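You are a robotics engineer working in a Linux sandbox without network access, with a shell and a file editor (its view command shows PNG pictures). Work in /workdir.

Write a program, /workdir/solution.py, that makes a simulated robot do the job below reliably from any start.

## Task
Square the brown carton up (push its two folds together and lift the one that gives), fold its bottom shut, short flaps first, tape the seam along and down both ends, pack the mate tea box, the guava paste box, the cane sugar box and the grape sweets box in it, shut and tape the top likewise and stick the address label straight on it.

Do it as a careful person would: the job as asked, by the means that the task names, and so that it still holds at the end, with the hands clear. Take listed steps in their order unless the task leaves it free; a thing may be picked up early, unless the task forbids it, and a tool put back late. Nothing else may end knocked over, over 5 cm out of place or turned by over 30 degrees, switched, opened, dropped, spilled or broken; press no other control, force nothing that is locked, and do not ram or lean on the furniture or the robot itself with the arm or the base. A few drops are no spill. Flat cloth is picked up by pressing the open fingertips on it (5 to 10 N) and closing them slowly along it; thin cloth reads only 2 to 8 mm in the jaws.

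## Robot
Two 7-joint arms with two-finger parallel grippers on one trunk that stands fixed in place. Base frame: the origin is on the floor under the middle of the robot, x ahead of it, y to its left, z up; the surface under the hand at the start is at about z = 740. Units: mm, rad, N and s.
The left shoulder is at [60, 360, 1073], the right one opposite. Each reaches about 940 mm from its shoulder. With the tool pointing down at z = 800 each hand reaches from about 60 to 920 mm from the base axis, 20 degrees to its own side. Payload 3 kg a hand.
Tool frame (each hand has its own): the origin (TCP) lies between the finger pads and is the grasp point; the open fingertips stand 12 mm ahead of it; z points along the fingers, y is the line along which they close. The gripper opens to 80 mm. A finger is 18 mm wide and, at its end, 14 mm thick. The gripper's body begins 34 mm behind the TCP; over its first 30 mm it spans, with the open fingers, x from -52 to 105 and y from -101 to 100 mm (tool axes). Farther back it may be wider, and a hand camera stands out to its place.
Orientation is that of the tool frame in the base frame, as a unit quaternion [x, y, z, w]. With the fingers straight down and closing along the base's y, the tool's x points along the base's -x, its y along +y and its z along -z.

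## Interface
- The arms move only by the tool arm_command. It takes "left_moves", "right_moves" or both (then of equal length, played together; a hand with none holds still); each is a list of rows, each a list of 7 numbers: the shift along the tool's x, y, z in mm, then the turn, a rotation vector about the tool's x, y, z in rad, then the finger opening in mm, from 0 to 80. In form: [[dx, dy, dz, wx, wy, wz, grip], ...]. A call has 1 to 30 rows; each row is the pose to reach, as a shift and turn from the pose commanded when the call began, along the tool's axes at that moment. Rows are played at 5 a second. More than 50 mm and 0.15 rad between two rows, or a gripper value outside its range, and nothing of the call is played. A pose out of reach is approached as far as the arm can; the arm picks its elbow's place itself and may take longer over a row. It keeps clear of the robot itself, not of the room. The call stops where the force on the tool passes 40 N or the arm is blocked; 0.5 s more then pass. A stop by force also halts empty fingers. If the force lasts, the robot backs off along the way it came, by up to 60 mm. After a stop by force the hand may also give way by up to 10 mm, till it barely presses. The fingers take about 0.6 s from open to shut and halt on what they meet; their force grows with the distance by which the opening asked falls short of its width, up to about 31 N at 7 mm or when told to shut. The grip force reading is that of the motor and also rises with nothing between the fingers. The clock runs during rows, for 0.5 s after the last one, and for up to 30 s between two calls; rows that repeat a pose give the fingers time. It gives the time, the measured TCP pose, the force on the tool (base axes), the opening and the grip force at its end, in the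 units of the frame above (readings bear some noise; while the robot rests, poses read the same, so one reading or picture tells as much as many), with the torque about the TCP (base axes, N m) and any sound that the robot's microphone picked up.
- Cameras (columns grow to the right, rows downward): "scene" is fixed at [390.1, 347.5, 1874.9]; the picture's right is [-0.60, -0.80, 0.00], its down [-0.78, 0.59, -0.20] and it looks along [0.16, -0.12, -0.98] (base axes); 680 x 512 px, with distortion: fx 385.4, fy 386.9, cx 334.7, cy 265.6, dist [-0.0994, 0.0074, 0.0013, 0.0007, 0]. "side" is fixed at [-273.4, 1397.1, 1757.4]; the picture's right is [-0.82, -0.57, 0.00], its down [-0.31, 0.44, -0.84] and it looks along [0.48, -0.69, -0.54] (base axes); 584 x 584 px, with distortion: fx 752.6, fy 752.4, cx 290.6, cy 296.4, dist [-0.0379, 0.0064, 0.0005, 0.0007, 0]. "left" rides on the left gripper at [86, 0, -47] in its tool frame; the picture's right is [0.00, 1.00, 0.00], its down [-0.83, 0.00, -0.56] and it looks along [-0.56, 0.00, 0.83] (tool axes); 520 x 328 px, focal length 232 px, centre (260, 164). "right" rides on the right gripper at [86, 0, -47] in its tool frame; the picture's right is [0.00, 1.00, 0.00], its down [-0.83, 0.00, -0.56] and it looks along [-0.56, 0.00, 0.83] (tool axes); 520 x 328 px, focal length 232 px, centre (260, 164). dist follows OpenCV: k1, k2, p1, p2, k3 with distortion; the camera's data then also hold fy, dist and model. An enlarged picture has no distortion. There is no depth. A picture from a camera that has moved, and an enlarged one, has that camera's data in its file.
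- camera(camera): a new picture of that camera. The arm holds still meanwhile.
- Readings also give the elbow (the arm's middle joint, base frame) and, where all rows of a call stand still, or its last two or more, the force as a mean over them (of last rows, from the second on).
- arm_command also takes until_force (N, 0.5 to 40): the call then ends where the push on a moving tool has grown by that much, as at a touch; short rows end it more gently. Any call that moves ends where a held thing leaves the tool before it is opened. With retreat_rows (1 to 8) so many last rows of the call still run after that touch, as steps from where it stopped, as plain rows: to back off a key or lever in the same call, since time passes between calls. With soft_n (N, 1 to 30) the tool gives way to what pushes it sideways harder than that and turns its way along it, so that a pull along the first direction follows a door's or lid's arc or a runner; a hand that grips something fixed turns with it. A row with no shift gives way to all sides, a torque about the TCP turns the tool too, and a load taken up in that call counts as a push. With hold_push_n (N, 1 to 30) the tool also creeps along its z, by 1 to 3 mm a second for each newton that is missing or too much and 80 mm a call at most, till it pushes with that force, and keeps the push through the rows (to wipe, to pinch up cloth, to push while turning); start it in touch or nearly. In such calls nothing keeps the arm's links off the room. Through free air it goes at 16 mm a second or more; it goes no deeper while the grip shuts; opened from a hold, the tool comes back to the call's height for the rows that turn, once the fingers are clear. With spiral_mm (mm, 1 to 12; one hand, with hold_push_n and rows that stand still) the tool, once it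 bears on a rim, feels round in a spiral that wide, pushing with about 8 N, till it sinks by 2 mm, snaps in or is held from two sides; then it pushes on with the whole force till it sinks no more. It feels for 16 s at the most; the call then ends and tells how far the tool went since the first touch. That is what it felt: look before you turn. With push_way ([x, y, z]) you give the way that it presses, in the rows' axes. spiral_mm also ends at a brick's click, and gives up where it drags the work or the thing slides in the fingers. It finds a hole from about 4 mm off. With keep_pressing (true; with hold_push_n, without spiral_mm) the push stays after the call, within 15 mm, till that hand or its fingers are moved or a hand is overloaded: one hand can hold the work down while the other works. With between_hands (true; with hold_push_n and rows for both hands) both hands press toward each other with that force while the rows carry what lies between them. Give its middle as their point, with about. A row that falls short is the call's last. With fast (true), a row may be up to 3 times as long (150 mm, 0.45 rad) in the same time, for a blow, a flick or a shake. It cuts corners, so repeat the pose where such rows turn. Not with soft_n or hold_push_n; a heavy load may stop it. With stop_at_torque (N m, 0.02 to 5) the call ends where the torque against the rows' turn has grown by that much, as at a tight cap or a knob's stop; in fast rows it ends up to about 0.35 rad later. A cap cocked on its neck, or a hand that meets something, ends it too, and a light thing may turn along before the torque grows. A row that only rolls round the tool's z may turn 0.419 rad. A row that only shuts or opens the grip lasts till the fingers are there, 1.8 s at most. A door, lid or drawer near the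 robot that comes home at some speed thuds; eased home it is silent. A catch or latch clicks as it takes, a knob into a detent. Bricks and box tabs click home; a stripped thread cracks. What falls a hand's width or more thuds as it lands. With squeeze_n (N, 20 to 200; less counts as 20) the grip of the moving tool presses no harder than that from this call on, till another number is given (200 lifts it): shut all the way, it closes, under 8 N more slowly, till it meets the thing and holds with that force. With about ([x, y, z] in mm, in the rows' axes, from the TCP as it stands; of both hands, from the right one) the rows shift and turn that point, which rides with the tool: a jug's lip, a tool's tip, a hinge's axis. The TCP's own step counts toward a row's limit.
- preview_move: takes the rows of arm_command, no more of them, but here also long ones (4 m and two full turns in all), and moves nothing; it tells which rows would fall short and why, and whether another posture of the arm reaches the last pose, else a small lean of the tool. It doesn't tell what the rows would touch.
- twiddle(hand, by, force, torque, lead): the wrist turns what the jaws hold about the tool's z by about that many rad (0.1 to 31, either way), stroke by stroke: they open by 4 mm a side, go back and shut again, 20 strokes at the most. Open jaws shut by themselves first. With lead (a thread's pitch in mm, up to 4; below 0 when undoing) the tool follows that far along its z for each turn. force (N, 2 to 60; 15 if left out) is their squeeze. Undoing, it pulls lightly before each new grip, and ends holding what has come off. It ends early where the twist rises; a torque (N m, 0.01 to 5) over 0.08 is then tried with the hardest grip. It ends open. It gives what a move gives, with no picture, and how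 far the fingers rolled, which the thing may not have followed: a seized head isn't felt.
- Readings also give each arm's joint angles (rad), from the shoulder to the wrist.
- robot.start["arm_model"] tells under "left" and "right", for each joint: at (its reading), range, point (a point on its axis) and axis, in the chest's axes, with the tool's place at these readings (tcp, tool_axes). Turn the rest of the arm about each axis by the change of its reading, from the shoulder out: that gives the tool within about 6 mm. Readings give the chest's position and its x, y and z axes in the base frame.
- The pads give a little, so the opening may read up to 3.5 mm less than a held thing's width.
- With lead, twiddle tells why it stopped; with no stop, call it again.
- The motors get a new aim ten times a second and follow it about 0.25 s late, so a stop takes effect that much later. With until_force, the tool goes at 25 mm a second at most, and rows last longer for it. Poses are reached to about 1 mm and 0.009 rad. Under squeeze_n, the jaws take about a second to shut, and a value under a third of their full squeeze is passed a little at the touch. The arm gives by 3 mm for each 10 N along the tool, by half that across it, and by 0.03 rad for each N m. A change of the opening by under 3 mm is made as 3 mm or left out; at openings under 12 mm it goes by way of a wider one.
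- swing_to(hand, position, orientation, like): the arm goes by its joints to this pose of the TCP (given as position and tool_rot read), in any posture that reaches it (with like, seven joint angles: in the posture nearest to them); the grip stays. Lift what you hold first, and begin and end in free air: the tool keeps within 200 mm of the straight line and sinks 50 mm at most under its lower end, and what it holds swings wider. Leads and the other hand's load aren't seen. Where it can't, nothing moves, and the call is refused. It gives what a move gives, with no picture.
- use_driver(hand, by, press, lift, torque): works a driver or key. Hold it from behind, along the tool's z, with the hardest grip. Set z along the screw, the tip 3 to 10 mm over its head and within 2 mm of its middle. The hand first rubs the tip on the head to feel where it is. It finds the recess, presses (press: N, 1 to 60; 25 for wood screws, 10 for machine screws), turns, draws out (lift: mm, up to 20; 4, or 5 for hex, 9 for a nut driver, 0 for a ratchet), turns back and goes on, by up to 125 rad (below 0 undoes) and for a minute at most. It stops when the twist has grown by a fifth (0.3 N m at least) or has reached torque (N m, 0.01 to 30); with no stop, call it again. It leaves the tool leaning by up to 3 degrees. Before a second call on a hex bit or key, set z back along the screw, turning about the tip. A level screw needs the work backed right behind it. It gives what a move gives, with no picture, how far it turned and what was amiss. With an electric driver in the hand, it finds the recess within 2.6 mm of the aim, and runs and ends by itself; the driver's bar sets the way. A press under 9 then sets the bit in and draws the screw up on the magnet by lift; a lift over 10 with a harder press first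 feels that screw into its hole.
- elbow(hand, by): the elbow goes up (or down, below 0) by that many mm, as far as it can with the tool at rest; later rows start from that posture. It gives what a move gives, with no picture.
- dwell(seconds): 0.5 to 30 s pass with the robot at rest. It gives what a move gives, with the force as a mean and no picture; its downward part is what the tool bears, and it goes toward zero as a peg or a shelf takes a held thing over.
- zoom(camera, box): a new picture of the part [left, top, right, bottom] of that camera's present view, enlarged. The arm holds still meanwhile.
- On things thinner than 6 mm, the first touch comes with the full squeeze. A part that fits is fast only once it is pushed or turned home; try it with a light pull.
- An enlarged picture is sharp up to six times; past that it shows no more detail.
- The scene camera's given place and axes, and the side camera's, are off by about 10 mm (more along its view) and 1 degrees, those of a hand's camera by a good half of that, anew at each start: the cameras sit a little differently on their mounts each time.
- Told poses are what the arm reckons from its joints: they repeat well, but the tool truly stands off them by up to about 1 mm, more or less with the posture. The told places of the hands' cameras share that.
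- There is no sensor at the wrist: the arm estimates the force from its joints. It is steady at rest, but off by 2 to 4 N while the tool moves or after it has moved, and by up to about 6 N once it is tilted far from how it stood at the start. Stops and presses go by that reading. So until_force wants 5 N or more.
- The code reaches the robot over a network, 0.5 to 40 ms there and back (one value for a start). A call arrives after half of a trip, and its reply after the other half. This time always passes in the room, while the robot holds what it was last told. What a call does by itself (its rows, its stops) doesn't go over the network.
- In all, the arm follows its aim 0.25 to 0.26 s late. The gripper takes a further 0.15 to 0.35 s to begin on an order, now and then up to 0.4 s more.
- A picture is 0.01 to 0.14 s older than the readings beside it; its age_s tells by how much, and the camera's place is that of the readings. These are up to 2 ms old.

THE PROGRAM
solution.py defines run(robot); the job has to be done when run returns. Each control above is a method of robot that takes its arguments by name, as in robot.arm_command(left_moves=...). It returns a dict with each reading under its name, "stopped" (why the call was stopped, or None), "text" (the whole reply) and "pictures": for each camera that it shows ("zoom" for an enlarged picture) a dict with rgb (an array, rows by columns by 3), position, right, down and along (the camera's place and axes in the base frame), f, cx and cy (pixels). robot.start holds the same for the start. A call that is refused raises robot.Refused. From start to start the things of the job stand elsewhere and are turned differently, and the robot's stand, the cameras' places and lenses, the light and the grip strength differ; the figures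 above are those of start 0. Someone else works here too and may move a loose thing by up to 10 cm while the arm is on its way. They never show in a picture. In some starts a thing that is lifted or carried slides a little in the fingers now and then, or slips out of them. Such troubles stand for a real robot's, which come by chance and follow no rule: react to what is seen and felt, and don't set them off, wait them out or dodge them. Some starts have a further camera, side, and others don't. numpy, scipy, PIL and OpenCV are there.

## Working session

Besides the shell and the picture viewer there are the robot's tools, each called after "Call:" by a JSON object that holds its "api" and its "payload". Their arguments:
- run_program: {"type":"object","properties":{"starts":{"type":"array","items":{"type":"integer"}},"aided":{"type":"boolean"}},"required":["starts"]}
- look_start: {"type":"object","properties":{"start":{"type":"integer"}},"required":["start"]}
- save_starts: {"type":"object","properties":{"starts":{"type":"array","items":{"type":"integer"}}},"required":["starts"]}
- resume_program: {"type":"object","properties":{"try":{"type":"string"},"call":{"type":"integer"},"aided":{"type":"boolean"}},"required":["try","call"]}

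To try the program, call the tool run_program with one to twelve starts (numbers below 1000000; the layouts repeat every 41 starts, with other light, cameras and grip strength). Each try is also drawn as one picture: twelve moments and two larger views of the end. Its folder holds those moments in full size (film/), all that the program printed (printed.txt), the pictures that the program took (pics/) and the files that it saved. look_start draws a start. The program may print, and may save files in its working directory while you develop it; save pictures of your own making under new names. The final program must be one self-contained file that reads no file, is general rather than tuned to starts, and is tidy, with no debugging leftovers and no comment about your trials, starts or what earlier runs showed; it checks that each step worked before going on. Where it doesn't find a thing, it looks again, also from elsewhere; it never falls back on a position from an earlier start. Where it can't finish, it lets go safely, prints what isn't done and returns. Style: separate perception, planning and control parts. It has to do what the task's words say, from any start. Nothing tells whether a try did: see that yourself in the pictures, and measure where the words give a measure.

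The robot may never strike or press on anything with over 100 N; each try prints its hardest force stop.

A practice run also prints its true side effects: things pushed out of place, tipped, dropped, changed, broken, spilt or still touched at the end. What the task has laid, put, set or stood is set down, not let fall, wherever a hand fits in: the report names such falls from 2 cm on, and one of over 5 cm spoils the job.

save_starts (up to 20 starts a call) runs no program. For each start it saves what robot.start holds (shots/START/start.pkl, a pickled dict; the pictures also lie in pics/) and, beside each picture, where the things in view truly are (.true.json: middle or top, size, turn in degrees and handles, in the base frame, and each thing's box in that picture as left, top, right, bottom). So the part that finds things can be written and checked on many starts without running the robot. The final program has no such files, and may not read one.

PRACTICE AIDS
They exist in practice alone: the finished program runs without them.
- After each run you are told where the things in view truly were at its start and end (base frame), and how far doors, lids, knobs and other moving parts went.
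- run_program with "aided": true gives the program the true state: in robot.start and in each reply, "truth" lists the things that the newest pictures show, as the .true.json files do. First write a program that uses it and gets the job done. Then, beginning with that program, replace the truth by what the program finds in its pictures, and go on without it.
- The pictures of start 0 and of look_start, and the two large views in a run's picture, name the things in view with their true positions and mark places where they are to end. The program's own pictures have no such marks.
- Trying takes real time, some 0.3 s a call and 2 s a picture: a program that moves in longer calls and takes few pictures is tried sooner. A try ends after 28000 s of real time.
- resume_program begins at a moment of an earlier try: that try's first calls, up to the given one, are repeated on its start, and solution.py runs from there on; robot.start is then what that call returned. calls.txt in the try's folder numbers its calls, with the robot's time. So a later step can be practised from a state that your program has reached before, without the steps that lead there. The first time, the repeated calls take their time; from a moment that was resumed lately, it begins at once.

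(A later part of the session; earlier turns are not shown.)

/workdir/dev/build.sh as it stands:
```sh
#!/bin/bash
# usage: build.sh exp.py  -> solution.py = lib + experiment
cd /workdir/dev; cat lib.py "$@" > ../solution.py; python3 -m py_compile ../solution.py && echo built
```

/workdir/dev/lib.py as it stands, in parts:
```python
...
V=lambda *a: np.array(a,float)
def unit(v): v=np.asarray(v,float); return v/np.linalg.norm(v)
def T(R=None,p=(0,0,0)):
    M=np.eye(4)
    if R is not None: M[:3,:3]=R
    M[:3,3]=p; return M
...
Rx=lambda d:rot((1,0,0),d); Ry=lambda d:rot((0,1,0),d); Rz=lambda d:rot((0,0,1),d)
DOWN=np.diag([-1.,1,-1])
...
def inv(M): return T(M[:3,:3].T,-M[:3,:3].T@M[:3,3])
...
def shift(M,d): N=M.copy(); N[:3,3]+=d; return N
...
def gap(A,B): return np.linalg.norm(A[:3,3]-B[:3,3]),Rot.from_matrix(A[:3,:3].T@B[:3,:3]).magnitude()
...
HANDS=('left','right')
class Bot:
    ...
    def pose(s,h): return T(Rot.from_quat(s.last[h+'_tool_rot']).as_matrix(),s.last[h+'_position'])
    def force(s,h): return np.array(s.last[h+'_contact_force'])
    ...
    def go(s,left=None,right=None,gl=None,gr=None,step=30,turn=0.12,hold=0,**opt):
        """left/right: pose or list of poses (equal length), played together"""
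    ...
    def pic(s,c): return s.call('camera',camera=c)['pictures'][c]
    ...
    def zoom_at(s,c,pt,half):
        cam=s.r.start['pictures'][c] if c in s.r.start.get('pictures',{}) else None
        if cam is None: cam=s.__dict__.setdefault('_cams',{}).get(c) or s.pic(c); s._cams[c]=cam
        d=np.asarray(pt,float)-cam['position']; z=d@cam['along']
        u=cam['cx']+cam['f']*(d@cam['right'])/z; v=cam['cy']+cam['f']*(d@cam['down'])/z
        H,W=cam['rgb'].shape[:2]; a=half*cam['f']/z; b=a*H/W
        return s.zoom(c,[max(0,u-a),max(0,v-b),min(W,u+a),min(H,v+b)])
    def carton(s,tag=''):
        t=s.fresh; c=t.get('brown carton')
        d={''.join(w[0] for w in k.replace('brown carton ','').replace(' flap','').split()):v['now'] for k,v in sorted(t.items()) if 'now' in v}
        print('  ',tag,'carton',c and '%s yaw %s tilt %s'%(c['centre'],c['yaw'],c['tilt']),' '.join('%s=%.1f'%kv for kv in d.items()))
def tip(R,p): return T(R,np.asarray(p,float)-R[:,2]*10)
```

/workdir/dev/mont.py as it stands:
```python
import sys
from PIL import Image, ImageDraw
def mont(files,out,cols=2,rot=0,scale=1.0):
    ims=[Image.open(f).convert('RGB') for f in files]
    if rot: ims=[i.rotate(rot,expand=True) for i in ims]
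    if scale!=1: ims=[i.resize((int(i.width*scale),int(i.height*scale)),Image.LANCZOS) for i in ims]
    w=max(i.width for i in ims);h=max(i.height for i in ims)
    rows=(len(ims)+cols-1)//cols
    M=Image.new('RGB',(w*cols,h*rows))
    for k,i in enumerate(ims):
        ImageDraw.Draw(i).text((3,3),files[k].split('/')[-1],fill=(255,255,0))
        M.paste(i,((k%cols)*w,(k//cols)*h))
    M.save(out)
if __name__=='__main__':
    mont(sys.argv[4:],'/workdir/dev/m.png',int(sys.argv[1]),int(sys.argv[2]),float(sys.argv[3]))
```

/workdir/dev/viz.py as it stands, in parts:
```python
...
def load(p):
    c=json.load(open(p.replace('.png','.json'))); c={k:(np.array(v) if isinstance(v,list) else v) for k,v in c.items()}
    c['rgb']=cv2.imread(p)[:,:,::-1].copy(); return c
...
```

Call:
{"api": "run_program", "payload": {"starts": [0], "aided": true}}

```text
start 0: the program ran to its end; ended at 47 s after 31 calls; force stops 2, the hardest at 42 N; side effects: parcel mate is still touched; picture: runs/010_start0/film.png
truly, at the start (base frame, mm): brown carton middle [575.0, 155.0, 742.0], turned -90.0 degrees; mate tea box middle [506.0, 385.0, 759.0], turned -136.0 degrees; brown carton inside top [520.0, 155.0, 818.0], turned -90.0 degrees; guava paste box middle [439.0, 528.0, 757.0], turned 87.0 degrees; cane sugar box middle [619.0, 355.0, 755.0], turned -63.0 degrees; grape sweets box middle [719.0, 391.0, 756.0], turned 103.0 degrees; address label middle [565.0, -370.0, 815.0], turned -90.0 degrees; brown carton back top flap middle [674.0, 5.0, 751.0], turned to 0.0 degrees (shut 90.0, open 0.0); brown carton back wall middle [575.0, 5.0, 751.0], turned to 178.0 degrees (shut 90.0, open 0.0); red tape gun middle [614.0, -218.0, 769.0], turned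 5.0 degrees; brown carton back bottom flap middle [476.0, 5.0, 751.0], turned to 0.0 degrees (shut 90.0, open 0.0); brown carton front top flap middle [674.0, 155.0, 742.0], turned to 0.0 degrees (shut 90.0, open 0.0); brown carton left top flap middle [670.0, 190.0, 748.0], turned to 0.0 degrees (shut 90.0, open 0.0); brown carton left bottom flap middle [480.0, 190.0, 748.0], turned to 0.0 degrees (shut 90.0, open 0.0); table football ball middle [557.0, 554.0, 763.0], turned -176.0 degrees; brown carton left wall middle [575.0, 190.0, 748.0], turned to 2.0 degrees (shut 90.0, open 0.0)
truly, at the end (base frame, mm): brown carton middle [576.0, 162.0, 742.0], turned -90.0 degrees; mate tea box middle [508.0, 406.0, 758.0], turned -137.0 degrees; brown carton inside top [521.0, 162.0, 819.0], turned -90.0 degrees; guava paste box middle [439.0, 528.0, 757.0], turned 87.0 degrees; cane sugar box middle [619.0, 355.0, 755.0], turned -63.0 degrees; grape sweets box middle [719.0, 391.0, 756.0], turned 103.0 degrees; address label middle [565.0, -370.0, 815.0], turned -90.0 degrees; brown carton left wall middle [576.0, 197.0, 748.0], turned to 2.0 degrees (shut 90.0, open 0.0); brown carton back wall middle [576.0, 12.0, 751.0], turned to 178.0 degrees (shut 90.0, open 0.0); brown carton right bottom flap middle [482.0, -23.0, 744.0], turned to 0.1 degrees (shut 90.0, open 0.0); brown carton left bottom flap middle [481.0, 197.0, 748.0], turned to 0.2 degrees (shut 90.0, open 0.0); brown carton back bottom flap middle [478.0, 12.0, 751.0], turned to 0.3 degrees (shut 90.0, open 0.0); brown carton left top flap middle [671.0, 197.0, 748.0], turned to 0.2 degrees (shut 90.0, open 0.0); brown carton front bottom flap middle [477.0, 162.0, 742.0], turned to -0.0 degrees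 (shut 90.0, open 0.0); brown carton back top flap middle [675.0, 12.0, 751.0], turned to 0.4 degrees (shut 90.0, open 0.0); brown carton front top flap middle [675.0, 162.0, 742.0], turned to 0.0 degrees (shut 90.0, open 0.0)
truly, parts that move: brown carton back top flap turns from 90 (shut) to 0 (open) degrees: 0 at the start, 0 to 0.4 on the way, 0.4 at the end; brown carton back wall turns from 90 (shut) to 0 (open) degrees: 178 at the start, 178 to 178 on the way, 178 at the end; brown carton back bottom flap turns from 90 (shut) to 0 (open) degrees: 0 at the start, 0 to 0.3 on the way, 0.3 at the end; brown carton front top flap turns from 90 (shut) to 0 (open) degrees: 0 at the start, 0 to 0 on the way, 0 at the end; brown carton left top flap turns from 90 (shut) to 0 (open) degrees: 0 at the start, 0 to 0.2 on the way, 0.2 at the end; brown carton left bottom flap turns from 90 (shut) to 0 (open) degrees: 0 at the start, 0 to 0.2 on the way, 0.2 at the end; brown carton left wall turns from 90 (shut) to 0 (open) degrees: 2 at the start, 2 to 2 on the way, 2 at the end; brown carton front bottom flap turns from 90 (shut) to 0 (open) degrees: 0 at the start, 0 to 0 on the way, -0 at the end
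 r p=[545.6 -16.7 876.9] F=[ 0.5 -1.  -2.3] w=30.4  
    carton [576.0, 162.0, 742.0] yaw -90.0 tilt 0 bb=0.3 bt=0.4 bw=178.0 fb=-0.0 ft=0.0 lb=0.2 lt=0.2 lw=2.0 rb=0.1
#18 80 t=22 l p=[560.3 271.8 790.8] F=[ 1.3 -0.6 -2.7] w=50.1 | r p=[545.2   8.1 883.9] F=[ 1.3 -1.9 -2.7] w=30.4  
    carton [576.0, 162.0, 742.0] yaw -90.0 tilt 0 bb=0.3 bt=0.4 bw=178.0 fb=-0.0 ft=0.0 lb=0.2 lt=0.2 lw=2.0 rb=0.1
#19 90 t=24 l p=[560.4 279.5 800.5] F=[-0.2 -2.4  2.6] w=50.1 | r p=[545.5  33.8 885.9] F=[ 1.8  0.4 -2.7] w=30.4  
    carton [576.0, 162.0, 742.0] yaw -90.0 tilt 0 bb=0.3 bt=0.4 bw=178.0 fb=-0.0 ft=0.0 lb=0.2 lt=0.2 lw=2.0 rb=0.1
#21 100 t=26 l p=[561.  289.  810.9] F=[ 1.5 -6.2 11.5] w=50.1 | r p=[545.3  59.8 884.3] F=[ 0.9 -0.5 -1.3] w=30.4  
    carton [576.0, 162.0, 742.0] yaw -90.0 tilt 0 bb=0.3 bt=0.4 bw=178.0 fb=-0.0 ft=0.0 lb=0.2 lt=0.2 lw=2.0 rb=0.1
#22 110 t=27 l p=[561.  301.2 819.4] F=[  1.2 -11.4  25.5] w=50.1 | r p=[545.3  85.5 876.8] F=[ 1.3  0.5 -1.5] w=30.4  
    carton [576.0, 162.0, 742.0] yaw -90.0 tilt 0 bb=0.3 bt=0.4 bw=178.0 fb=-0.0 ft=0.0 lb=0.2 lt=0.2 lw=2.0 rb=0.1
#24  t=30 l p=[560.9 301.2 819.4] F=[  1.  -11.2  26.1] w=50.1 | r p=[545.3  85.4 876.8] F=[ 1.4  0.6 -1.4] w=30.4  
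#25  t=31 l p=[560.9 301.2 819.4] F=[  0.7 -11.1  25.9] w=50.1 | r p=[545.5  60.1 877. ] F=[ 2.2 -0.3 -0.6] w=30.4  
    carton [576.0, 162.0, 742.0] yaw -90.0 tilt 0 bb=0.3 bt=0.4 bw=178.0 fb=-0.0 ft=0.0 lb=0.2 lt=0.2 lw=2.0 rb=0.1
#26  t=33 l p=[560.9 301.2 819.4] F=[  0.4 -11.2  26.8] w=50.1 | r p=[545.9  35.8 876.5] F=[ 1.9 -1.  -0.8] w=30.4  
    carton [576.0, 162.0, 742.0] yaw -90.0 tilt 0 bb=0.3 bt=0.4 bw=178.0 fb=-0.0 ft=0.0 lb=0.2 lt=0.2 lw=2.0 rb=0.1
#27  t=34 l p=[560.8 301.2 819.4] F=[  1.1 -11.3  26.1] w=50.1 | r p=[545.4  10.8 877.2] F=[ 2.1  2.  -1.7] w=30.4  
    carton [576.0, 162.0, 742.0] yaw -90.0 tilt 0 bb=0.3 bt=0.4 bw=178.0 fb=-0.0 ft=0.0 lb=0.2 lt=0.2 lw=2.0 rb=0.1
#28  t=35 l p=[561.  301.3 819.4] F=[ -0.1 -12.2  26.5] w=50.1 | r p=[545.3 -14.5 876.9] F=[ 0.9  0.6 -1.9] w=30.4  
    carton [576.0, 162.0, 742.0] yaw -90.0 tilt 0 bb=0.3 bt=0.4 bw=178.0 fb=-0.0 ft=0.0 lb=0.2 lt=0.2 lw=2.0 rb=0.1
#29  t=36 l p=[560.9 301.2 819.3] F=[  1.2 -11.4  26.4] w=50.1 | r p=[545.4 -39.2 876.8] F=[ 1.   0.  -1.6] w=30.4  
    carton [576.0, 162.0, 742.0] yaw -90.0 tilt 0 bb=0.3 bt=0.4 bw=178.0 fb=-0.0 ft=0.0 lb=0.2 lt=0.2 lw=2.0 rb=0.1
    carton [576.0, 162.0, 742.0] yaw -90.0 tilt 0 bb=0.3 bt=0.4 bw=178.0 fb=-0.0 ft=0.0 lb=0.2 lt=0.2 lw=2.0 rb=0.1
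```

```bash
cd /workdir; cat > dev/pr.sh <<'E'
#!/bin/bash
# last run's printed output, compact
d=$(ls -d /workdir/runs/*/ | tail -${2:-1} | head -1); cut -c1-260 $d/printed.txt | ${1:-cat}
E
chmod +x dev/pr.sh; dev/pr.sh | sed "s/bb=.*lw/lw/" | paste - - | head -9
```

```text
#7  t=10 l p=[560.4 274.  753.5] F=[ 0.3 26.2  1.9] w=49.8 | r p=[ 545.7 -113.2  752.9] F=[ -1.4 -26.4   1.8] w=30.6  	    carton [576.0, 155.0, 742.0] yaw -90.0 tilt 0 lw=2.0
#8 8 t=11 l p=[560.1 273.6 752.8] F=[ 0.9 20.   1.3] w=50.1 | r p=[ 545.1 -113.   766.3] F=[  1.3 -20.   -1.8] w=30.6  	    carton [575.0, 155.0, 745.0] yaw -90.0 tilt 2 lw=2.0
#9 14 t=12 l p=[560.  274.7 752.6] F=[ 0.5 20.3  2.8] w=49.9 | r p=[ 545.5 -111.4  780.7] F=[  1.5 -21.8  -1.3] w=30.6  	    carton [575.0, 156.0, 750.0] yaw -90.0 tilt 4 lw=2.0
#10 20 t=14 l p=[559.7 276.1 752.7] F=[ 0.5 20.   0.5] w=49.9 | r p=[ 546.2 -108.   795.1] F=[  1.2 -19.5  -0.7] w=30.4  	    carton [575.0, 158.0, 756.0] yaw -90.0 tilt 7 lw=2.0
#11 30 t=15 l p=[559.9 278.9 752.5] F=[ 0.  22.8  0.8] w=49.9 | r p=[ 546.4 -101.3  817.6] F=[  0.9 -23.9  -0.4] w=30.4  	    carton [575.0, 161.0, 762.0] yaw -90.0 tilt 11 lw=2.0
#13 40 t=16 l p=[560.1 283.5 756.8] F=[ 0.5 -0.7 -1. ] w=50.1 | r p=[547.7 -93.1 837.9] F=[-0.2 -0.4 -1.5] w=30.4 stopped in row 4 (left hand): the force on the tool passed its limit at 42 N (the readings are from after the stop); the commanded pose is now the	    carton [576.0, 162.0, 742.0] yaw -90.0 tilt 0 lw=2.0 rb=0.1
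#14 50 t=18 l p=[560.4 263.7 768.9] F=[ 0.2 -0.4 -1.3] w=50.1 | r p=[544.8 -61.2 852.7] F=[ 1.2 -0.7 -1.7] w=30.4  	    carton [576.0, 162.0, 742.0] yaw -90.0 tilt 0 lw=2.0 rb=0.1
#15 60 t=19 l p=[560.  263.6 775.8] F=[ 0.5  0.9 -1.7] w=50.1 | r p=[545.5 -40.5 866. ] F=[ 0.  -0.9 -3.7] w=30.4  	    carton [576.0, 162.0, 742.0] yaw -90.0 tilt 0 lw=2.0 rb=0.1
#17 70 t=21 l p=[560.1 266.7 782.9] F=[ 1.   0.2 -2.2] w=50.1 | r p=[545.6 -16.7 876.9] F=[ 0.5 -1.  -2.3] w=30.4  	    carton [576.0, 162.0, 742.0] yaw -90.0 tilt 0 lw=2.0 rb=0.1
```

```bash
cd /workdir/dev && cat > e1.py <<'E'
def run(robot):
    b=Bot(robot); t0=time.time()
    R0=Rz(-90)@DOWN
    c=b.truth['brown carton']; X,Y=c['centre'][:2]
    b.go(left=T(R0,(X-15,Y+135,900)),right=T(R0,(X-30,Y-280,900)),gl=50,gr=30); b.pic('scene')
    def fin(t,side,y,z,x):
        R=Rx(-t)@R0; low=abs(np.sin(np.radians(t)))*9
        return tip(R,(x,y+side*9,z+low))
    for tl,tr in ((0,0),(3,0),(3,3),(6,6),(6,0),(0,6),(12,12),(-4,-4)):
        Y=b.truth['brown carton']['centre'][1]
        b.go(left=fin(tl,1,Y+116,742,X-15),right=fin(tr,-1,Y-266,742,X-30),hold=1,step=15)
        b.go(left=fin(tl,1,Y+107,742,X-15),right=fin(tr,-1,Y-257,742,X-30),hold=1)
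        b.go(right=shift(b.cmd['right'],V(0,0,7)),hold=1)
        out=[]
        for i in range(12):
            f=(b.force('left')[1]-b.force('right')[1])/2; lw=b.truth['brown carton left wall']['now']
            out.append('%.0f:%.1f'%(f,lw))
            if lw>2.6 or f>33: break
            d=1.3
            b.go(left=shift(b.cmd['left'],V(0,-d,0)),right=shift(b.cmd['right'],V(0,d,0)),hold=1)
        print(tl,tr,' '.join(out),b.truth['brown carton']['centre'],b.truth['brown carton']['tilt'])
E
./build.sh e1.py
```

```text
built
```

Call:
{"api": "run_program", "payload": {"starts": [0,1], "aided": true}}

```text
start 0: the program ran to its end; ended at 84 s after 86 calls; force stops 0; side effects: parcel is still touched; parcel right is still touched; parcel back is still touched; parcel left is still touched; picture: runs/011_start0/film.png
truly, at the start (base frame, mm): brown carton middle [575.0, 155.0, 742.0], turned -90.0 degrees; mate tea box middle [506.0, 385.0, 759.0], turned -136.0 degrees; brown carton inside top [520.0, 155.0, 818.0], turned -90.0 degrees; guava paste box middle [439.0, 528.0, 757.0], turned 87.0 degrees; cane sugar box middle [619.0, 355.0, 755.0], turned -63.0 degrees; grape sweets box middle [719.0, 391.0, 756.0], turned 103.0 degrees; address label middle [565.0, -370.0, 815.0], turned -90.0 degrees; brown carton back top flap middle [674.0, 5.0, 751.0], turned to 0.0 degrees (shut 90.0, open 0.0); brown carton back wall middle [575.0, 5.0, 751.0], turned to 178.0 degrees (shut 90.0, open 0.0); red tape gun middle [614.0, -218.0, 769.0], turned 5.0 degrees; brown carton back bottom flap middle [476.0, 5.0, 751.0], turned to 0.0 degrees (shut 90.0, open 0.0); brown carton front top flap middle [674.0, 155.0, 742.0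], turned to 0.0 degrees (shut 90.0, open 0.0); brown carton left top flap middle [670.0, 190.0, 748.0], turned to 0.0 degrees (shut 90.0, open 0.0); brown carton left bottom flap middle [480.0, 190.0, 748.0], turned to 0.0 degrees (shut 90.0, open 0.0); table football ball middle [557.0, 554.0, 763.0], turned -176.0 degrees; brown carton left wall middle [575.0, 190.0, 748.0], turned to 2.0 degrees (shut 90.0, open 0.0)
truly, at the end (base frame, mm): brown carton middle [576.0, 149.0, 743.0], turned -90.0 degrees; mate tea box middle [506.0, 385.0, 759.0], turned -136.0 degrees; brown carton inside top [522.0, 150.0, 820.0], turned -90.0 degrees; guava paste box middle [439.0, 528.0, 757.0], turned 87.0 degrees; cane sugar box middle [619.0, 355.0, 755.0], turned -63.0 degrees; grape sweets box middle [719.0, 391.0, 756.0], turned 103.0 degrees; address label middle [565.0, -370.0, 815.0], turned -90.0 degrees; brown carton left wall middle [576.0, 184.0, 749.0], turned to 2.0 degrees (shut 90.0, open 0.0); brown carton left bottom flap middle [481.0, 185.0, 749.0], turned to 0.0 degrees (shut 90.0, open 0.0); brown carton back wall middle [576.0, -1.0, 754.0], turned to 178.0 degrees (shut 90.0, open 0.0); red tape gun middle [614.0, -218.0, 769.0], turned 5.0 degrees; brown carton back bottom flap middle [477.0, 0.0, 754.0], turned to 0.0 degrees (shut 90.0, open 0.0); brown carton left top flap middle [671.0, 184.0, 749.0], turned to 0.0 degrees (shut 90.0, open 0.0); brown carton front bottom flap middle [477.0, 149.0, 743.0], turned to 0.2 degrees (shut 90.0, open 0.0); brown carton front top flap middle [675.0, 149.0, 743.0], turned to 0.1 degrees (shut 90.0, open 0.0); brown carton back top flap middle [675.0, -1.0, 754.0], turned to 0.0 degrees (shut 90.0,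 open 0.0)
truly, parts that move: brown carton back top flap turns from 90 (shut) to 0 (open) degrees: 0 at the start, 0 to 0 on the way, 0 at the end; brown carton back wall turns from 90 (shut) to 0 (open) degrees: 178 at the start, 176.2 to 178 on the way, 178 at the end; brown carton back bottom flap turns from 90 (shut) to 0 (open) degrees: 0 at the start, 0 to 0 on the way, 0 at the end; brown carton front top flap turns from 90 (shut) to 0 (open) degrees: 0 at the start, 0 to 0.1 on the way, 0.1 at the end; brown carton left top flap turns from 90 (shut) to 0 (open) degrees: 0 at the start, 0 to 0 on the way, 0 at the end; brown carton left bottom flap turns from 90 (shut) to 0 (open) degrees: 0 at the start, 0 to 0 on the way, 0 at the end; brown carton left wall turns from 90 (shut) to 0 (open) degrees: 2 at the start, 2 to 3.8 on the way, 2 at the end; brown carton front bottom flap turns from 90 (shut) to 0 (open) degrees: 0 at the start, 0 to 0.2 on the way, 0.2 at the end
0 0 6:2.0 10:2.0 13:2.0 15:2.0 17:2.0 20:2.0 23:2.1 26:2.8 [576.0, 154.0, 742.0] 0
3 0 5:2.0 8:2.0 11:2.0 14:2.0 15:2.0 20:2.0 22:2.4 26:2.3 29:2.3 32:2.4 34:2.4 [577.0, 153.0, 742.0] 0
3 3 7:2.0 10:2.0 13:2.0 16:2.0 18:2.0 20:2.0 23:3.6 [577.0, 152.0, 742.0] 0
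6 6 9:2.0 11:2.0 14:2.0 17:2.0 19:2.0 22:3.8 [576.0, 152.0, 742.0] 0
6 0 6:2.0 8:2.0 12:2.0 14:2.0 16:2.0 19:2.0 22:2.1 24:2.7 [576.0, 151.0, 742.0] 0
0 6 8:2.0 11:2.0 14:2.0 17:2.0 20:2.0 23:2.0 26:2.0 29:3.4 [576.0, 150.0, 742.0] 0
12 12 8:2.0 11:2.0 13:2.0 16:2.1 20:2.1 23:2.1 25:2.1 28:2.1 30:2.1 33:3.3 [578.0, 150.0, 742.0] 0
-4 -4 9:2.0 11:2.0 15:2.0 17:2.0 20:2.0 22:2.0 25:2.0 28:2.0 31:2.0 33:2.0 [576.0, 149.0, 743.0] 1

start 1: the program ran to its end; ended at 101 s after 102 calls; force stops 0; side effects: parcel is still touched; parcel right is still touched; parcel back is still touched; parcel left is still touched; picture: runs/011_start1/film.png
truly, at the start (base frame, mm): brown carton middle [675.0, 155.0, 742.0], turned -90.0 degrees; mate tea box middle [690.0, 358.0, 759.0], turned -88.0 degrees; brown carton inside top [620.0, 155.0, 818.0], turned -90.0 degrees; guava paste box middle [553.0, 328.0, 757.0], turned 98.0 degrees; cane sugar box middle [814.0, 371.0, 755.0], turned 86.0 degrees; grape sweets box middle [752.0, 499.0, 756.0], turned 83.0 degrees; address label middle [665.0, -370.0, 815.0], turned -90.0 degrees; brown carton left bottom flap middle [580.0, 190.0, 748.0], turned to 0.0 degrees (shut 90.0, open 0.0); red tape gun middle [714.0, -218.0, 769.0], turned 5.0 degrees; table football ball middle [657.0, 554.0, 763.0], turned -176.0 degrees; brown carton back wall middle [675.0, 5.0, 751.0], turned to 178.0 degrees (shut 90.0, open 0.0); brown carton front bottom flap middle [576.0, 155.0, 742.0], turned to 0.0 degrees (shut 90.0, open 0.0); brown carton back bottom flap middle [576.0, 5.0, 751.0], turned to 0.0 degrees (shut 90.0, open 0.0); brown carton left wall middle [675.0, 190.0, 748.0], turned to 2.0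 degrees (shut 90.0, open 0.0); small wooden dish middle [660.0, 560.0, 754.0], turned -90.0 degrees; brown carton back top flap middle [774.0, 5.0, 751.0], turned to 0.0 degrees (shut 90.0, open 0.0)
truly, at the end (base frame, mm): brown carton middle [675.0, 155.0, 743.0], turned -90.0 degrees; mate tea box middle [690.0, 358.0, 759.0], turned -88.0 degrees; brown carton inside top [621.0, 156.0, 820.0], turned -90.0 degrees; guava paste box middle [553.0, 328.0, 757.0], turned 98.0 degrees; cane sugar box middle [814.0, 371.0, 755.0], turned 86.0 degrees; grape sweets box middle [752.0, 499.0, 756.0], turned 83.0 degrees; address label middle [665.0, -370.0, 815.0], turned -90.0 degrees; brown carton left wall middle [675.0, 190.0, 749.0], turned to 2.0 degrees (shut 90.0, open 0.0); brown carton left bottom flap middle [580.0, 190.0, 749.0], turned to 0.0 degrees (shut 90.0, open 0.0); brown carton back wall middle [676.0, 5.0, 754.0], turned to 178.0 degrees (shut 90.0, open 0.0); red tape gun middle [714.0, -218.0, 769.0], turned 5.0 degrees; brown carton left top flap middle [770.0, 190.0, 749.0], turned to 0.0 degrees (shut 90.0, open 0.0); brown carton back bottom flap middle [577.0, 5.0, 754.0], turned to 0.0 degrees (shut 90.0, open 0.0); brown carton front bottom flap middle [577.0, 155.0, 743.0], turned to 0.2 degrees (shut 90.0, open 0.0); brown carton front top flap middle [774.0, 155.0, 743.0], turned to 0.0 degrees (shut 90.0, open 0.0); brown carton back top flap middle [775.0, 6.0, 754.0], turned to 0.0 degrees (shut 90.0, open 0.0)
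truly, parts that move: brown carton left bottom flap turns from 90 (shut) to 0 (open) degrees: 0 at the start, 0 to 0 on the way, 0 at the end; brown carton back wall turns from 90 (shut) to 0 (open) degrees: 178 at the start, 176.1 to 178 on the way, 178 at the end; brown carton front bottom flap turns from 90 (shut) to 0 (open) degrees: 0 at the start, 0 to 0.2 on the way, 0.2 at the end; brown carton back bottom flap turns from 90 (shut) to 0 (open) degrees: 0 at the start, 0 to 0 on the way, 0 at the end; brown carton left wall turns from 90 (shut) to 0 (open) degrees: 2 at the start, 2 to 3.9 on the way, 2 at the end; brown carton back top flap turns from 90 (shut) to 0 (open) degrees: 0 at the start, 0 to 0 on the way, 0 at the end; brown carton left top flap turns from 90 (shut) to 0 (open) degrees: 0 at the start, 0 to 0 on the way, 0 at the end; brown carton front top flap turns from 90 (shut) to 0 (open) degrees: 0 at the start, 0 to 0 on the way, 0 at the end
0 0 7:2.0 9:2.0 12:2.0 14:2.0 16:2.0 18:2.0 21:2.0 23:2.3 25:2.5 28:2.4 31:2.4 32:2.2 [677.0, 155.0, 742.0] 0
3 0 6:2.0 8:2.0 11:2.0 14:2.0 16:2.0 18:2.0 21:2.0 23:2.1 24:2.2 27:2.2 30:2.0 32:2.2 [677.0, 155.0, 742.0] 0
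3 3 6:2.0 8:2.0 11:2.0 14:2.0 16:2.0 20:2.0 22:2.0 23:3.9 [677.0, 155.0, 742.0] 0
6 6 7:2.0 10:2.0 12:2.0 14:2.0 17:2.0 19:2.0 21:2.0 24:3.7 [677.0, 155.0, 742.0] 0
6 0 6:2.0 9:2.0 11:2.0 14:2.0 15:2.0 18:2.0 21:3.1 [676.0, 155.0, 742.0] 0
0 6 6:2.0 8:2.0 11:2.0 13:2.0 16:2.0 18:2.0 20:2.0 23:2.0 26:2.0 28:3.6 [677.0, 155.0, 742.0] 0
12 12 6:2.0 8:2.0 12:2.0 14:2.0 17:2.0 19:2.0 20:2.0 23:2.1 25:2.1 27:2.1 30:2.1 32:2.1 [678.0, 155.0, 742.0] 0
-4 -4 7:2.0 10:2.0 12:2.0 15:2.0 17:2.0 20:2.0 21:2.0 24:2.0 26:2.0 29:2.0 30:2.0 33:2.0 [675.0, 155.0, 743.0] 1
```

```bash
cd /workdir/dev && cat > sq.py <<'E'
def square(b,last=105):
    R0=Rz(-90)@DOWN; RR0=Rz(90)@DOWN
    c=b.truth['brown carton']; X,Y=c['centre'][:2]
    b.go(left=T(R0,(X-25,Y+135,900)),right=T(R0,(X-25,Y-280,900)),gl=30,gr=30); b.pic('scene')
    def fin(t,side,y,z,below=0):
        R=Rx(-t)@R0
        return tip(R,V(X-25,y,z)+side*9*R[:,0]+below*R[:,2])
    b.go(left=fin(4.5,1,Y+116,743),right=fin(4.5,-1,Y-266,742),hold=1,step=20)
    pre=0
    def place(th,lift,tl,tr,pre,below):
        s,c=np.sin(np.radians(th)),np.cos(np.radians(th))
        H=V(Y-110,744); a=np.radians(lift); h=np.radians(th/2)
        L=H+220*V(np.cos(a),np.sin(a)); R=H+150*V(-np.cos(np.radians(th)-a),np.sin(np.radians(th)-a))
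        u=unit(L-R); L=L+u*(3.6*np.sin(h)-pre); R=R-u*(3.6*np.sin(h)-pre)
        return fin(tl,1,L[0],L[1],below[0]),fin(tr,-1,R[0],R[1],below[1])
    def force():
        u=unit(b.pose('left')[:3,3]-b.pose('right')[:3,3]); return (b.force('left')-b.force('right'))@u/2
    for F,n in ((12,1),(28,1),(32,1)):
        pre+=(F-force())*.45
        l,r=place(2,0,4.5,4.5,pre,(1,7)); b.go(left=l,right=r,hold=1,step=4); print(force())
    for th,lift,tl,tr,F in ((6,0,4.5,4.5,32),(12,0,5,5,28),(20,2,6,5,22),(30,6,8,4,18),(45,14,10,2,14),(60,22,14,0,12),(75,28,18,0,12),(90,34,20,0,12),(105,39,22,0,12)):
        if th>last: break
        pre+=(F-force())*.45
        l,r=place(th,lift,tl,tr,pre,(min(10,1+max(0,lift)*2),7+min(3,lift))); b.go(left=l,right=r,hold=1,step=12); print(th,'F %.1f pre %.1f'%(force(),pre),b.force('left'),b.force('right'),b.last['stopped']); b.carton()
    return place
E
cat > e1.py <<'E'
def run(robot):
    b=Bot(robot); place=square(b)
    b.zoom_at('side',(575,120,830),300)
    for th,lift,tl in ((95,35,20),(85,32,20),(75,28,18),(65,24,15),(55,20,12)):
        l,r=place(th,lift,tl,0,0,(10,10)); b.go(left=l,right=r,hold=2,step=12); print(th,b.force('left'),b.force('right')); b.carton()
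    b.zoom_at('side',(575,120,830),300)
E
./build.sh sq.py e1.py
```

```text
built
```

Call:
{"api": "run_program", "payload": {"starts": [0], "aided": true}}

```text
start 0: the program ran to its end; ended at 27 s after 22 calls; force stops 0; side effects: parcel right is still touched; parcel left is still touched; picture: runs/012_start0/film.png
truly, at the start (base frame, mm): brown carton middle [575.0, 155.0, 742.0], turned -90.0 degrees; mate tea box middle [506.0, 385.0, 759.0], turned -136.0 degrees; brown carton inside top [520.0, 155.0, 818.0], turned -90.0 degrees; guava paste box middle [439.0, 528.0, 757.0], turned 87.0 degrees; cane sugar box middle [619.0, 355.0, 755.0], turned -63.0 degrees; grape sweets box middle [719.0, 391.0, 756.0], turned 103.0 degrees; address label middle [565.0, -370.0, 815.0], turned -90.0 degrees; brown carton back top flap middle [674.0, 5.0, 751.0], turned to 0.0 degrees (shut 90.0, open 0.0); brown carton back wall middle [575.0, 5.0, 751.0], turned to 178.0 degrees (shut 90.0, open 0.0); red tape gun middle [614.0, -218.0, 769.0], turned 5.0 degrees; brown carton back bottom flap middle [476.0, 5.0, 751.0], turned to 0.0 degrees (shut 90.0, open 0.0); brown carton front top flap middle [674.0, 155.0, 742.0], turned to 0.0 degrees (shut 90.0, open 0.0); brown carton left top flap middle [670.0, 190.0, 748.0], turned to 0.0 degrees (shut 90.0, open 0.0); brown carton left bottom flap middle [480.0, 190.0, 748.0], turned to 0.0 degrees (shut 90.0, open 0.0); table football ball middle [557.0, 554.0, 763.0], turned -176.0 degrees; brown carton left wall middle [575.0, 190.0, 748.0], turned to 2.0 degrees (shut 90.0, open 0.0)
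truly, at the end (base frame, mm): brown carton middle [576.0, 145.0, 774.0], turned -90.0 degrees; mate tea box middle [506.0, 385.0, 759.0], turned -136.0 degrees; brown carton inside top [521.0, 123.0, 847.0], turned -90.0 degrees; guava paste box middle [439.0, 528.0, 757.0], turned 87.0 degrees; cane sugar box middle [619.0, 355.0, 755.0], turned -63.0 degrees; grape sweets box middle [719.0, 391.0, 756.0], turned 103.0 degrees; address label middle [565.0, -370.0, 815.0], turned -90.0 degrees; brown carton left wall middle [576.0, 192.0, 856.0], turned to 55.2 degrees (shut 90.0, open 0.0); brown carton right wall middle [576.0, -21.0, 788.0], turned to 55.2 degrees (shut 90.0, open 0.0); brown carton left bottom flap middle [481.0, 192.0, 856.0], turned to 0.0 degrees (shut 90.0, open 0.0); brown carton right bottom flap middle [481.0, -20.0, 788.0], turned to -0.0 degrees (shut 90.0, open 0.0); brown carton back wall middle [576.0, 26.0, 870.0], turned to 124.8 degrees (shut 90.0, open 0.0); brown carton back bottom flap middle [477.0, 26.0, 870.0], turned to 0.0 degrees (shut 90.0, open 0.0); brown carton left top flap middle [671.0, 192.0, 856.0], turned to 0.0 degrees (shut 90.0, open 0.0); brown carton front bottom flap middle [477.0, 145.0, 774.0], turned to 0.1 degrees (shut 90.0, open 0.0); red tape gun middle [614.0, -218.0, 769.0], turned 5.0 degrees
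truly, parts that move: brown carton back top flap turns from 90 (shut) to 0 (open) degrees: 0 at the start, 0 to 0 on the way, 0 at the end; brown carton back wall turns from 90 (shut) to 0 (open) degrees: 178 at the start, 70.9 to 178 on the way, 124.8 at the end; brown carton back bottom flap turns from 90 (shut) to 0 (open) degrees: 0 at the start, 0 to 0 on the way, 0 at the end; brown carton front top flap turns from 90 (shut) to 0 (open) degrees: 0 at the start, 0 to 0 on the way, 0 at the end; brown carton left top flap turns from 90 (shut) to 0 (open) degrees: 0 at the start, 0 to 0 on the way, 0 at the end; brown carton left bottom flap turns from 90 (shut) to 0 (open) degrees: 0 at the start, 0 to 0 on the way, 0 at the end; brown carton left wall turns from 90 (shut) to 0 (open) degrees: 2 at the start, 2 to 109.1 on the way, 55.2 at the end; brown carton front bottom flap turns from 90 (shut) to 0 (open) degrees: 0 at the start, 0 to 0.1 on the way, 0.1 at the end
12.848841384312975
28.256008587569887
32.10653029064045
6 F 29.9 pre 13.4 [ 0.8 29.6 -1.5] [  1.1 -30.3  -2. ] None
    carton [576.0, 155.0, 742.0] yaw -90.0 tilt 0 bb=0.0 bt=0.0 bw=175.1 fb=0.0 ft=0.0 lb=0.0 lt=0.0 lw=4.9
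12 F 28.5 pre 12.5 [ 0.4 27.8 -2.2] [  1.9 -29.2   0. ] None
    carton [576.0, 155.0, 742.0] yaw -90.0 tilt 0 bb=0.0 bt=0.0 bw=168.9 fb=0.1 ft=0.0 lb=0.0 lt=0.0 lw=11.1
20 F 21.9 pre 9.6 [ 0.1 22.  -2.4] [  1.5 -21.6   2.8] None
    carton [576.0, 155.0, 743.0] yaw -90.0 tilt 1 bb=0.0 bt=0.0 bw=162.7 fb=0.1 ft=0.0 lb=0.0 lt=0.0 lw=17.3
30 F 20.9 pre 7.8 [-0.2 20.2 -1.4] [  1.5 -21.3   3.6] None
    carton [576.0, 154.0, 749.0] yaw -90.0 tilt 4 bb=0.0 bt=0.0 bw=153.2 fb=0.1 ft=0.0 lb=0.0 lt=0.0 lw=26.8
45 F 13.6 pre 4.7 [-0.8 12.7  0.9] [  1.7 -14.4   2.5] None
    carton [576.0, 151.0, 764.0] yaw -90.0 tilt 12 bb=0.0 bt=0.0 bw=137.0 fb=0.1 ft=0.0 lb=0.0 lt=0.0 lw=43.0
60 F 13.1 pre 4.0 [-0.5 12.6  2.3] [  1.1 -13.5   4.2] None
    carton [576.0, 146.0, 779.0] yaw -90.0 tilt 20 bb=0.0 bt=0.0 bw=121.0 fb=0.1 ft=0.0 lb=0.0 lt=0.0 lw=59.0
75 F 9.6 pre 3.5 [ 0.  11.5  3.2] [ 1.2 -7.7  2.5] None
    carton [576.0, 141.0, 790.0] yaw -90.0 tilt 26 bb=0.0 bt=0.0 bw=104.4 fb=0.1 ft=0.0 lb=0.0 lt=0.0 lw=75.6
90 F 10.1 pre 4.6 [-1.9 11.2 -2.1] [-0.1 -8.8  6.9] None
    carton [576.0, 133.0, 799.0] yaw -90.0 tilt 32 bb=0.0 bt=0.0 bw=87.5 fb=0.1 ft=0.0 lb=0.0 lt=0.0 lw=92.5
105 F 11.9 pre 5.4 [-1.7 14.7 -1.6] [-1.  -8.5 12.3] None
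    carton [576.0, 127.0, 807.0] yaw -90.0 tilt 37 bb=0.0 bt=0.0 bw=70.9 fb=0.1 ft=0.0 lb=0.0 lt=0.0 lw=109.1
95 [ 0.7  4.8 -4.3] [ 1.7 -5.5  5.8]
    carton [576.0, 132.0, 800.0] yaw -90.0 tilt 32 bb=0.0 bt=0.0 bw=84.6 fb=0.1 lb=0.0 lt=0.0 lw=95.4 rb=-0.0 rw=95.4
85 [ 0.8  3.  -3. ] [ 1.8 -3.8  2. ]
    carton [576.0, 135.0, 795.0] yaw -90.0 tilt 29 bb=0.0 bt=0.0 bw=94.8 fb=0.1 lb=0.0 lt=0.0 lw=85.2 rb=-0.0 rw=85.2
75 [ 0.3  1.1 -1.5] [ 2.6 -2.6 -0.3]
    carton [576.0, 139.0, 789.0] yaw -90.0 tilt 26 bb=0.0 bt=0.0 bw=104.3 fb=0.1 lb=0.0 lt=0.0 lw=75.7 rb=-0.0 rw=75.7
65 [-0.1  1.7 -1.2] [ 2.1  0.  -0.4]
    carton [575.0, 142.0, 782.0] yaw -90.0 tilt 22 bb=0.0 bt=0.0 bw=114.3 fb=0.1 lb=0.0 lt=0.0 lw=65.7 rb=-0.0 rw=65.7
55 [ 0.1  1.3 -1.4] [ 0.5 -1.3 -0.1]
    carton [576.0, 145.0, 774.0] yaw -90.0 tilt 17 bb=0.0 bw=124.8 fb=0.1 lb=0.0 lt=0.0 lw=55.2 rb=-0.0 rw=55.2
```

```bash
cd /workdir; python3 dev/mont.py 2 0 1 runs/012_start0/pics/*zoom.png
```

```text
(no output)
```

View /workdir/dev/m.png

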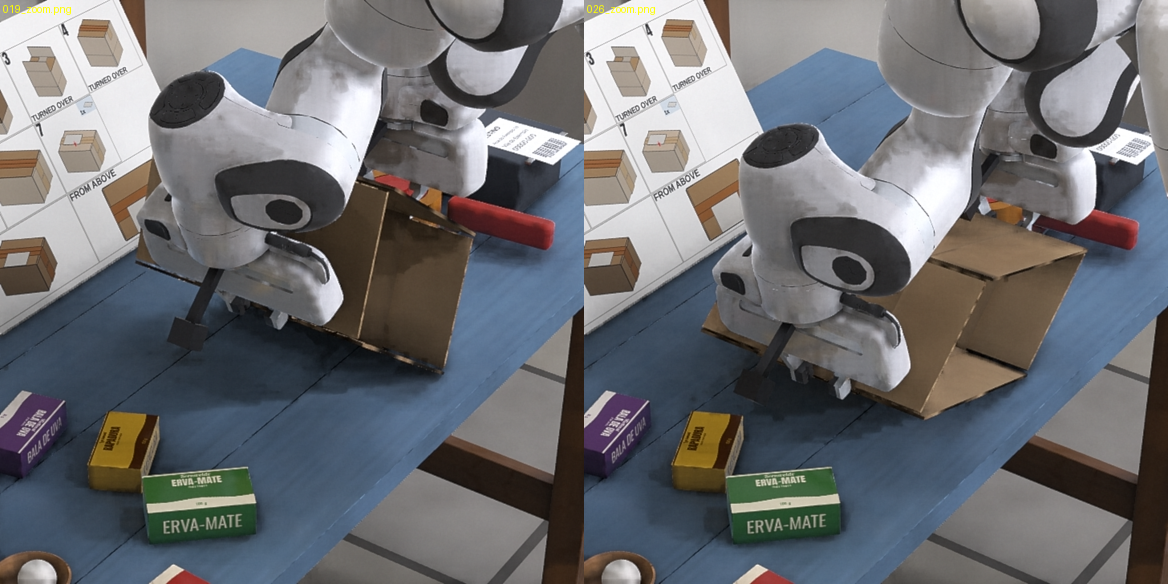

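```bash
cd /workdir/dev
cat > kin.py <<'E'
class Kin:
    def __init__(s,start,h):
        m=start['arm_model'][h]; s.at=np.array(m['at']); s.rng=np.array(m['range']); s.pt=np.array(m['point'])+V(0,0,1073); s.ax=np.array([unit(a) for a in m['axis']])
        s.home=T(Rot.from_matrix(np.array(m['tool_axes']).T).as_matrix(),np.array(m['tcp'])+V(0,0,1073))
        s.K=np.array([[[0,-a[2],a[1]],[a[2],0,-a[0]],[-a[1],a[0],0]] for a in s.ax]); s.K2=s.K@s.K
    def fk(s,q,full=False):
        d=q-s.at; Rs=np.eye(3)+np.sin(d)[:,None,None]*s.K+(1-np.cos(d))[:,None,None]*s.K2
        R=np.eye(3); p=np.zeros(3); A=np.empty((7,3)); P=np.empty((7,3))
        for i in range(7):
            A[i]=R@s.ax[i]; P[i]=R@s.pt[i]+p; R=R@Rs[i]; p=P[i]-R@s.pt[i]
        M=T(R,p)@s.home
        return (M,A,P) if full else M
    def ik(s,G,q,it=60,centre=0.15):
        q=np.array(q,float); mid=s.rng.mean(1); half=(s.rng[:,1]-s.rng[:,0])/2
        for k in range(it):
            M,A,P=s.fk(q,True)
            e=np.r_[(G[:3,3]-M[:3,3])/300,Rot.from_matrix(G[:3,:3]@M[:3,:3].T).as_rotvec()]
            J=np.vstack([np.cross(A,M[:3,3]-P).T/300,A.T]); Ji=J.T@np.linalg.inv(J@J.T+1e-3*np.eye(6))
            u=(q-mid)/half; g=-centre*u**5*(k<it-6)
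            dq=Ji@e+g-Ji@(J@g); dq*=min(1,.4/max(1e-9,abs(dq).max()))
            q=np.clip(q+dq,s.rng[:,0],s.rng[:,1])
            if abs(dq).max()<1e-3: break
        d,a=gap(s.fk(q),G)
        return q,d+300*a,np.minimum(q-s.rng[:,0],s.rng[:,1]-q).min()
E
cat > t1.py <<'E'
exec(open('lib.py').read()); exec(open('kin.py').read())
np.set_printoptions(precision=2)
st=pickle.load(open('../shots/0/start.pkl','rb')); K={h:Kin(st,h) for h in HANDS}
def gunpose(t,roller,th):
    # t travel dir; th: direction of 'down' in gun frame
    t=unit(t); n=V(0,0,-1); gz=np.cross(t,n); a=np.radians(th)
    gx=n*np.cos(a)+t*np.sin(a); R=np.c_[gx,np.cross(gz,gx),gz]
    return T(R,np.asarray(roller,float)-R@V(235,-33,0))
if __name__=='__main__':
  rng=np.random.default_rng(0)
  for name,t,c in (('-x',(-1,0,0),(600,0)),('+y',(0,1,0),(600,0)),('diag',(-1,1,0),(600,0))):
   for pitch in (0,30,55):
    G=T(Ry(-pitch)@DOWN,(52,0,0)); best=None
    for tr in range(12):
        q=K['right'].at+rng.normal(0,.8,7); ms=[]; qs=[]
        for s,z,th in ((-122,880,-60),(-122,945,-60),(-100,950,0),(0,950,0),(110,950,20),(122,880,90),(122,880,150)):
            for k in range(1):
                q,e,m=K['right'].ik(gunpose(t,V(*c,z)+unit(t)*s,th)@G,q); ms.append(m if e<2 else -1); qs.append(q)
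        if best is None or min(ms)>best[0]: best=(min(ms),ms,qs)
    print(name,pitch,np.array(best[1]),best[2][0],best[2][3],best[2][-1])
E
python3 t1.py
```

```text
-x 0 [ 0.94  0.93  1.02  1.12  0.94 -1.   -1.  ] [-0.38  0.53  0.77  2.09  1.62  1.1  -0.47] [-0.46  0.42  0.87  1.92  1.54  1.09  0.89] [-0.1   1.18  0.43  1.81  1.57  1.17  2.08]
-x 30 [ 0.21  0.36 -1.   -1.   -1.   -1.   -1.  ] [-0.82  1.44  1.38  2.   -2.65  0.06 -3.12] [-2.86  0.91 -1.61  0.1  -2.44 -0.58  2.08] [-2.86  0.49 -1.74  0.1  -2.04 -0.58  2.08]
-x 55 [ 0.2   0.4  -1.    0.02  0.14 -1.   -1.  ] [-0.8   0.98  1.4   2.2  -2.66  0.51 -2.64] [-0.64  1.36  1.82  1.69 -1.05  1.24 -3.63] [ 1.64  1.73  1.98  0.1   1.86  2.76 -1.32]
+y 0 [ 0.63  0.67  0.42  0.63  0.7   0.5  -1.  ] [ 0.89  0.35 -0.09  2.17 -2.23  1.13 -1.51] [ 0.89  0.01 -0.2   2.26 -2.24  0.94 -0.64] [ 0.34  1.27  0.53  1.74 -2.69  1.65  2.08]
+y 30 [-1 -1 -1 -1 -1 -1 -1] [-2.86 -1.73  2.19  0.1   0.96  2.11  2.08] [-2.86 -1.53  1.61  0.1   1.42  1.34  2.08] [-2.26 -1.73  1.93  0.17  2.01 -0.58 -0.11]
+y 55 [-1.   -1.   -1.   -1.   -1.    0.51 -1.  ] [ 0.06  1.73  1.89  1.77  2.86  2.62 -2.83] [ 0.01  1.73  2.38  2.67  2.86  2.52 -2.3 ] [0.14 1.73 0.54 1.27 2.29 1.95 1.94]
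diag 0 [0.04 0.01 0.45 0.17 0.03 0.48 0.13] [-0.43  0.46  1.    2.28  2.82  0.89 -1.23] [-0.71  0.12  1.23  2.18  2.69  0.67  0.25] [-0.47  1.6   0.89  1.91  2.3   0.94  1.85]
diag 30 [-1.   -1.    0.44  0.4   0.42  0.22 -1.  ] [ 2.86 -0.72 -2.19  2.34  0.51 -0.58  1.44] [ 2.46 -0.37 -1.68  2.02  1.6  -0.18  1.21] [ 2.73 -1.73 -2.33  1.67  1.62  1.22  2.08]
diag 55 [-1.   -1.    0.09 -1.   -1.   -1.   -1.  ] [ 2.07  1.5  -1.39  2.12  1.4   0.24  2.08] [ 1.86  0.95 -1.73  1.96  1.46  1.12  2.08] [0.01 1.73 0.5  1.21 1.67 1.87 2.08]
```

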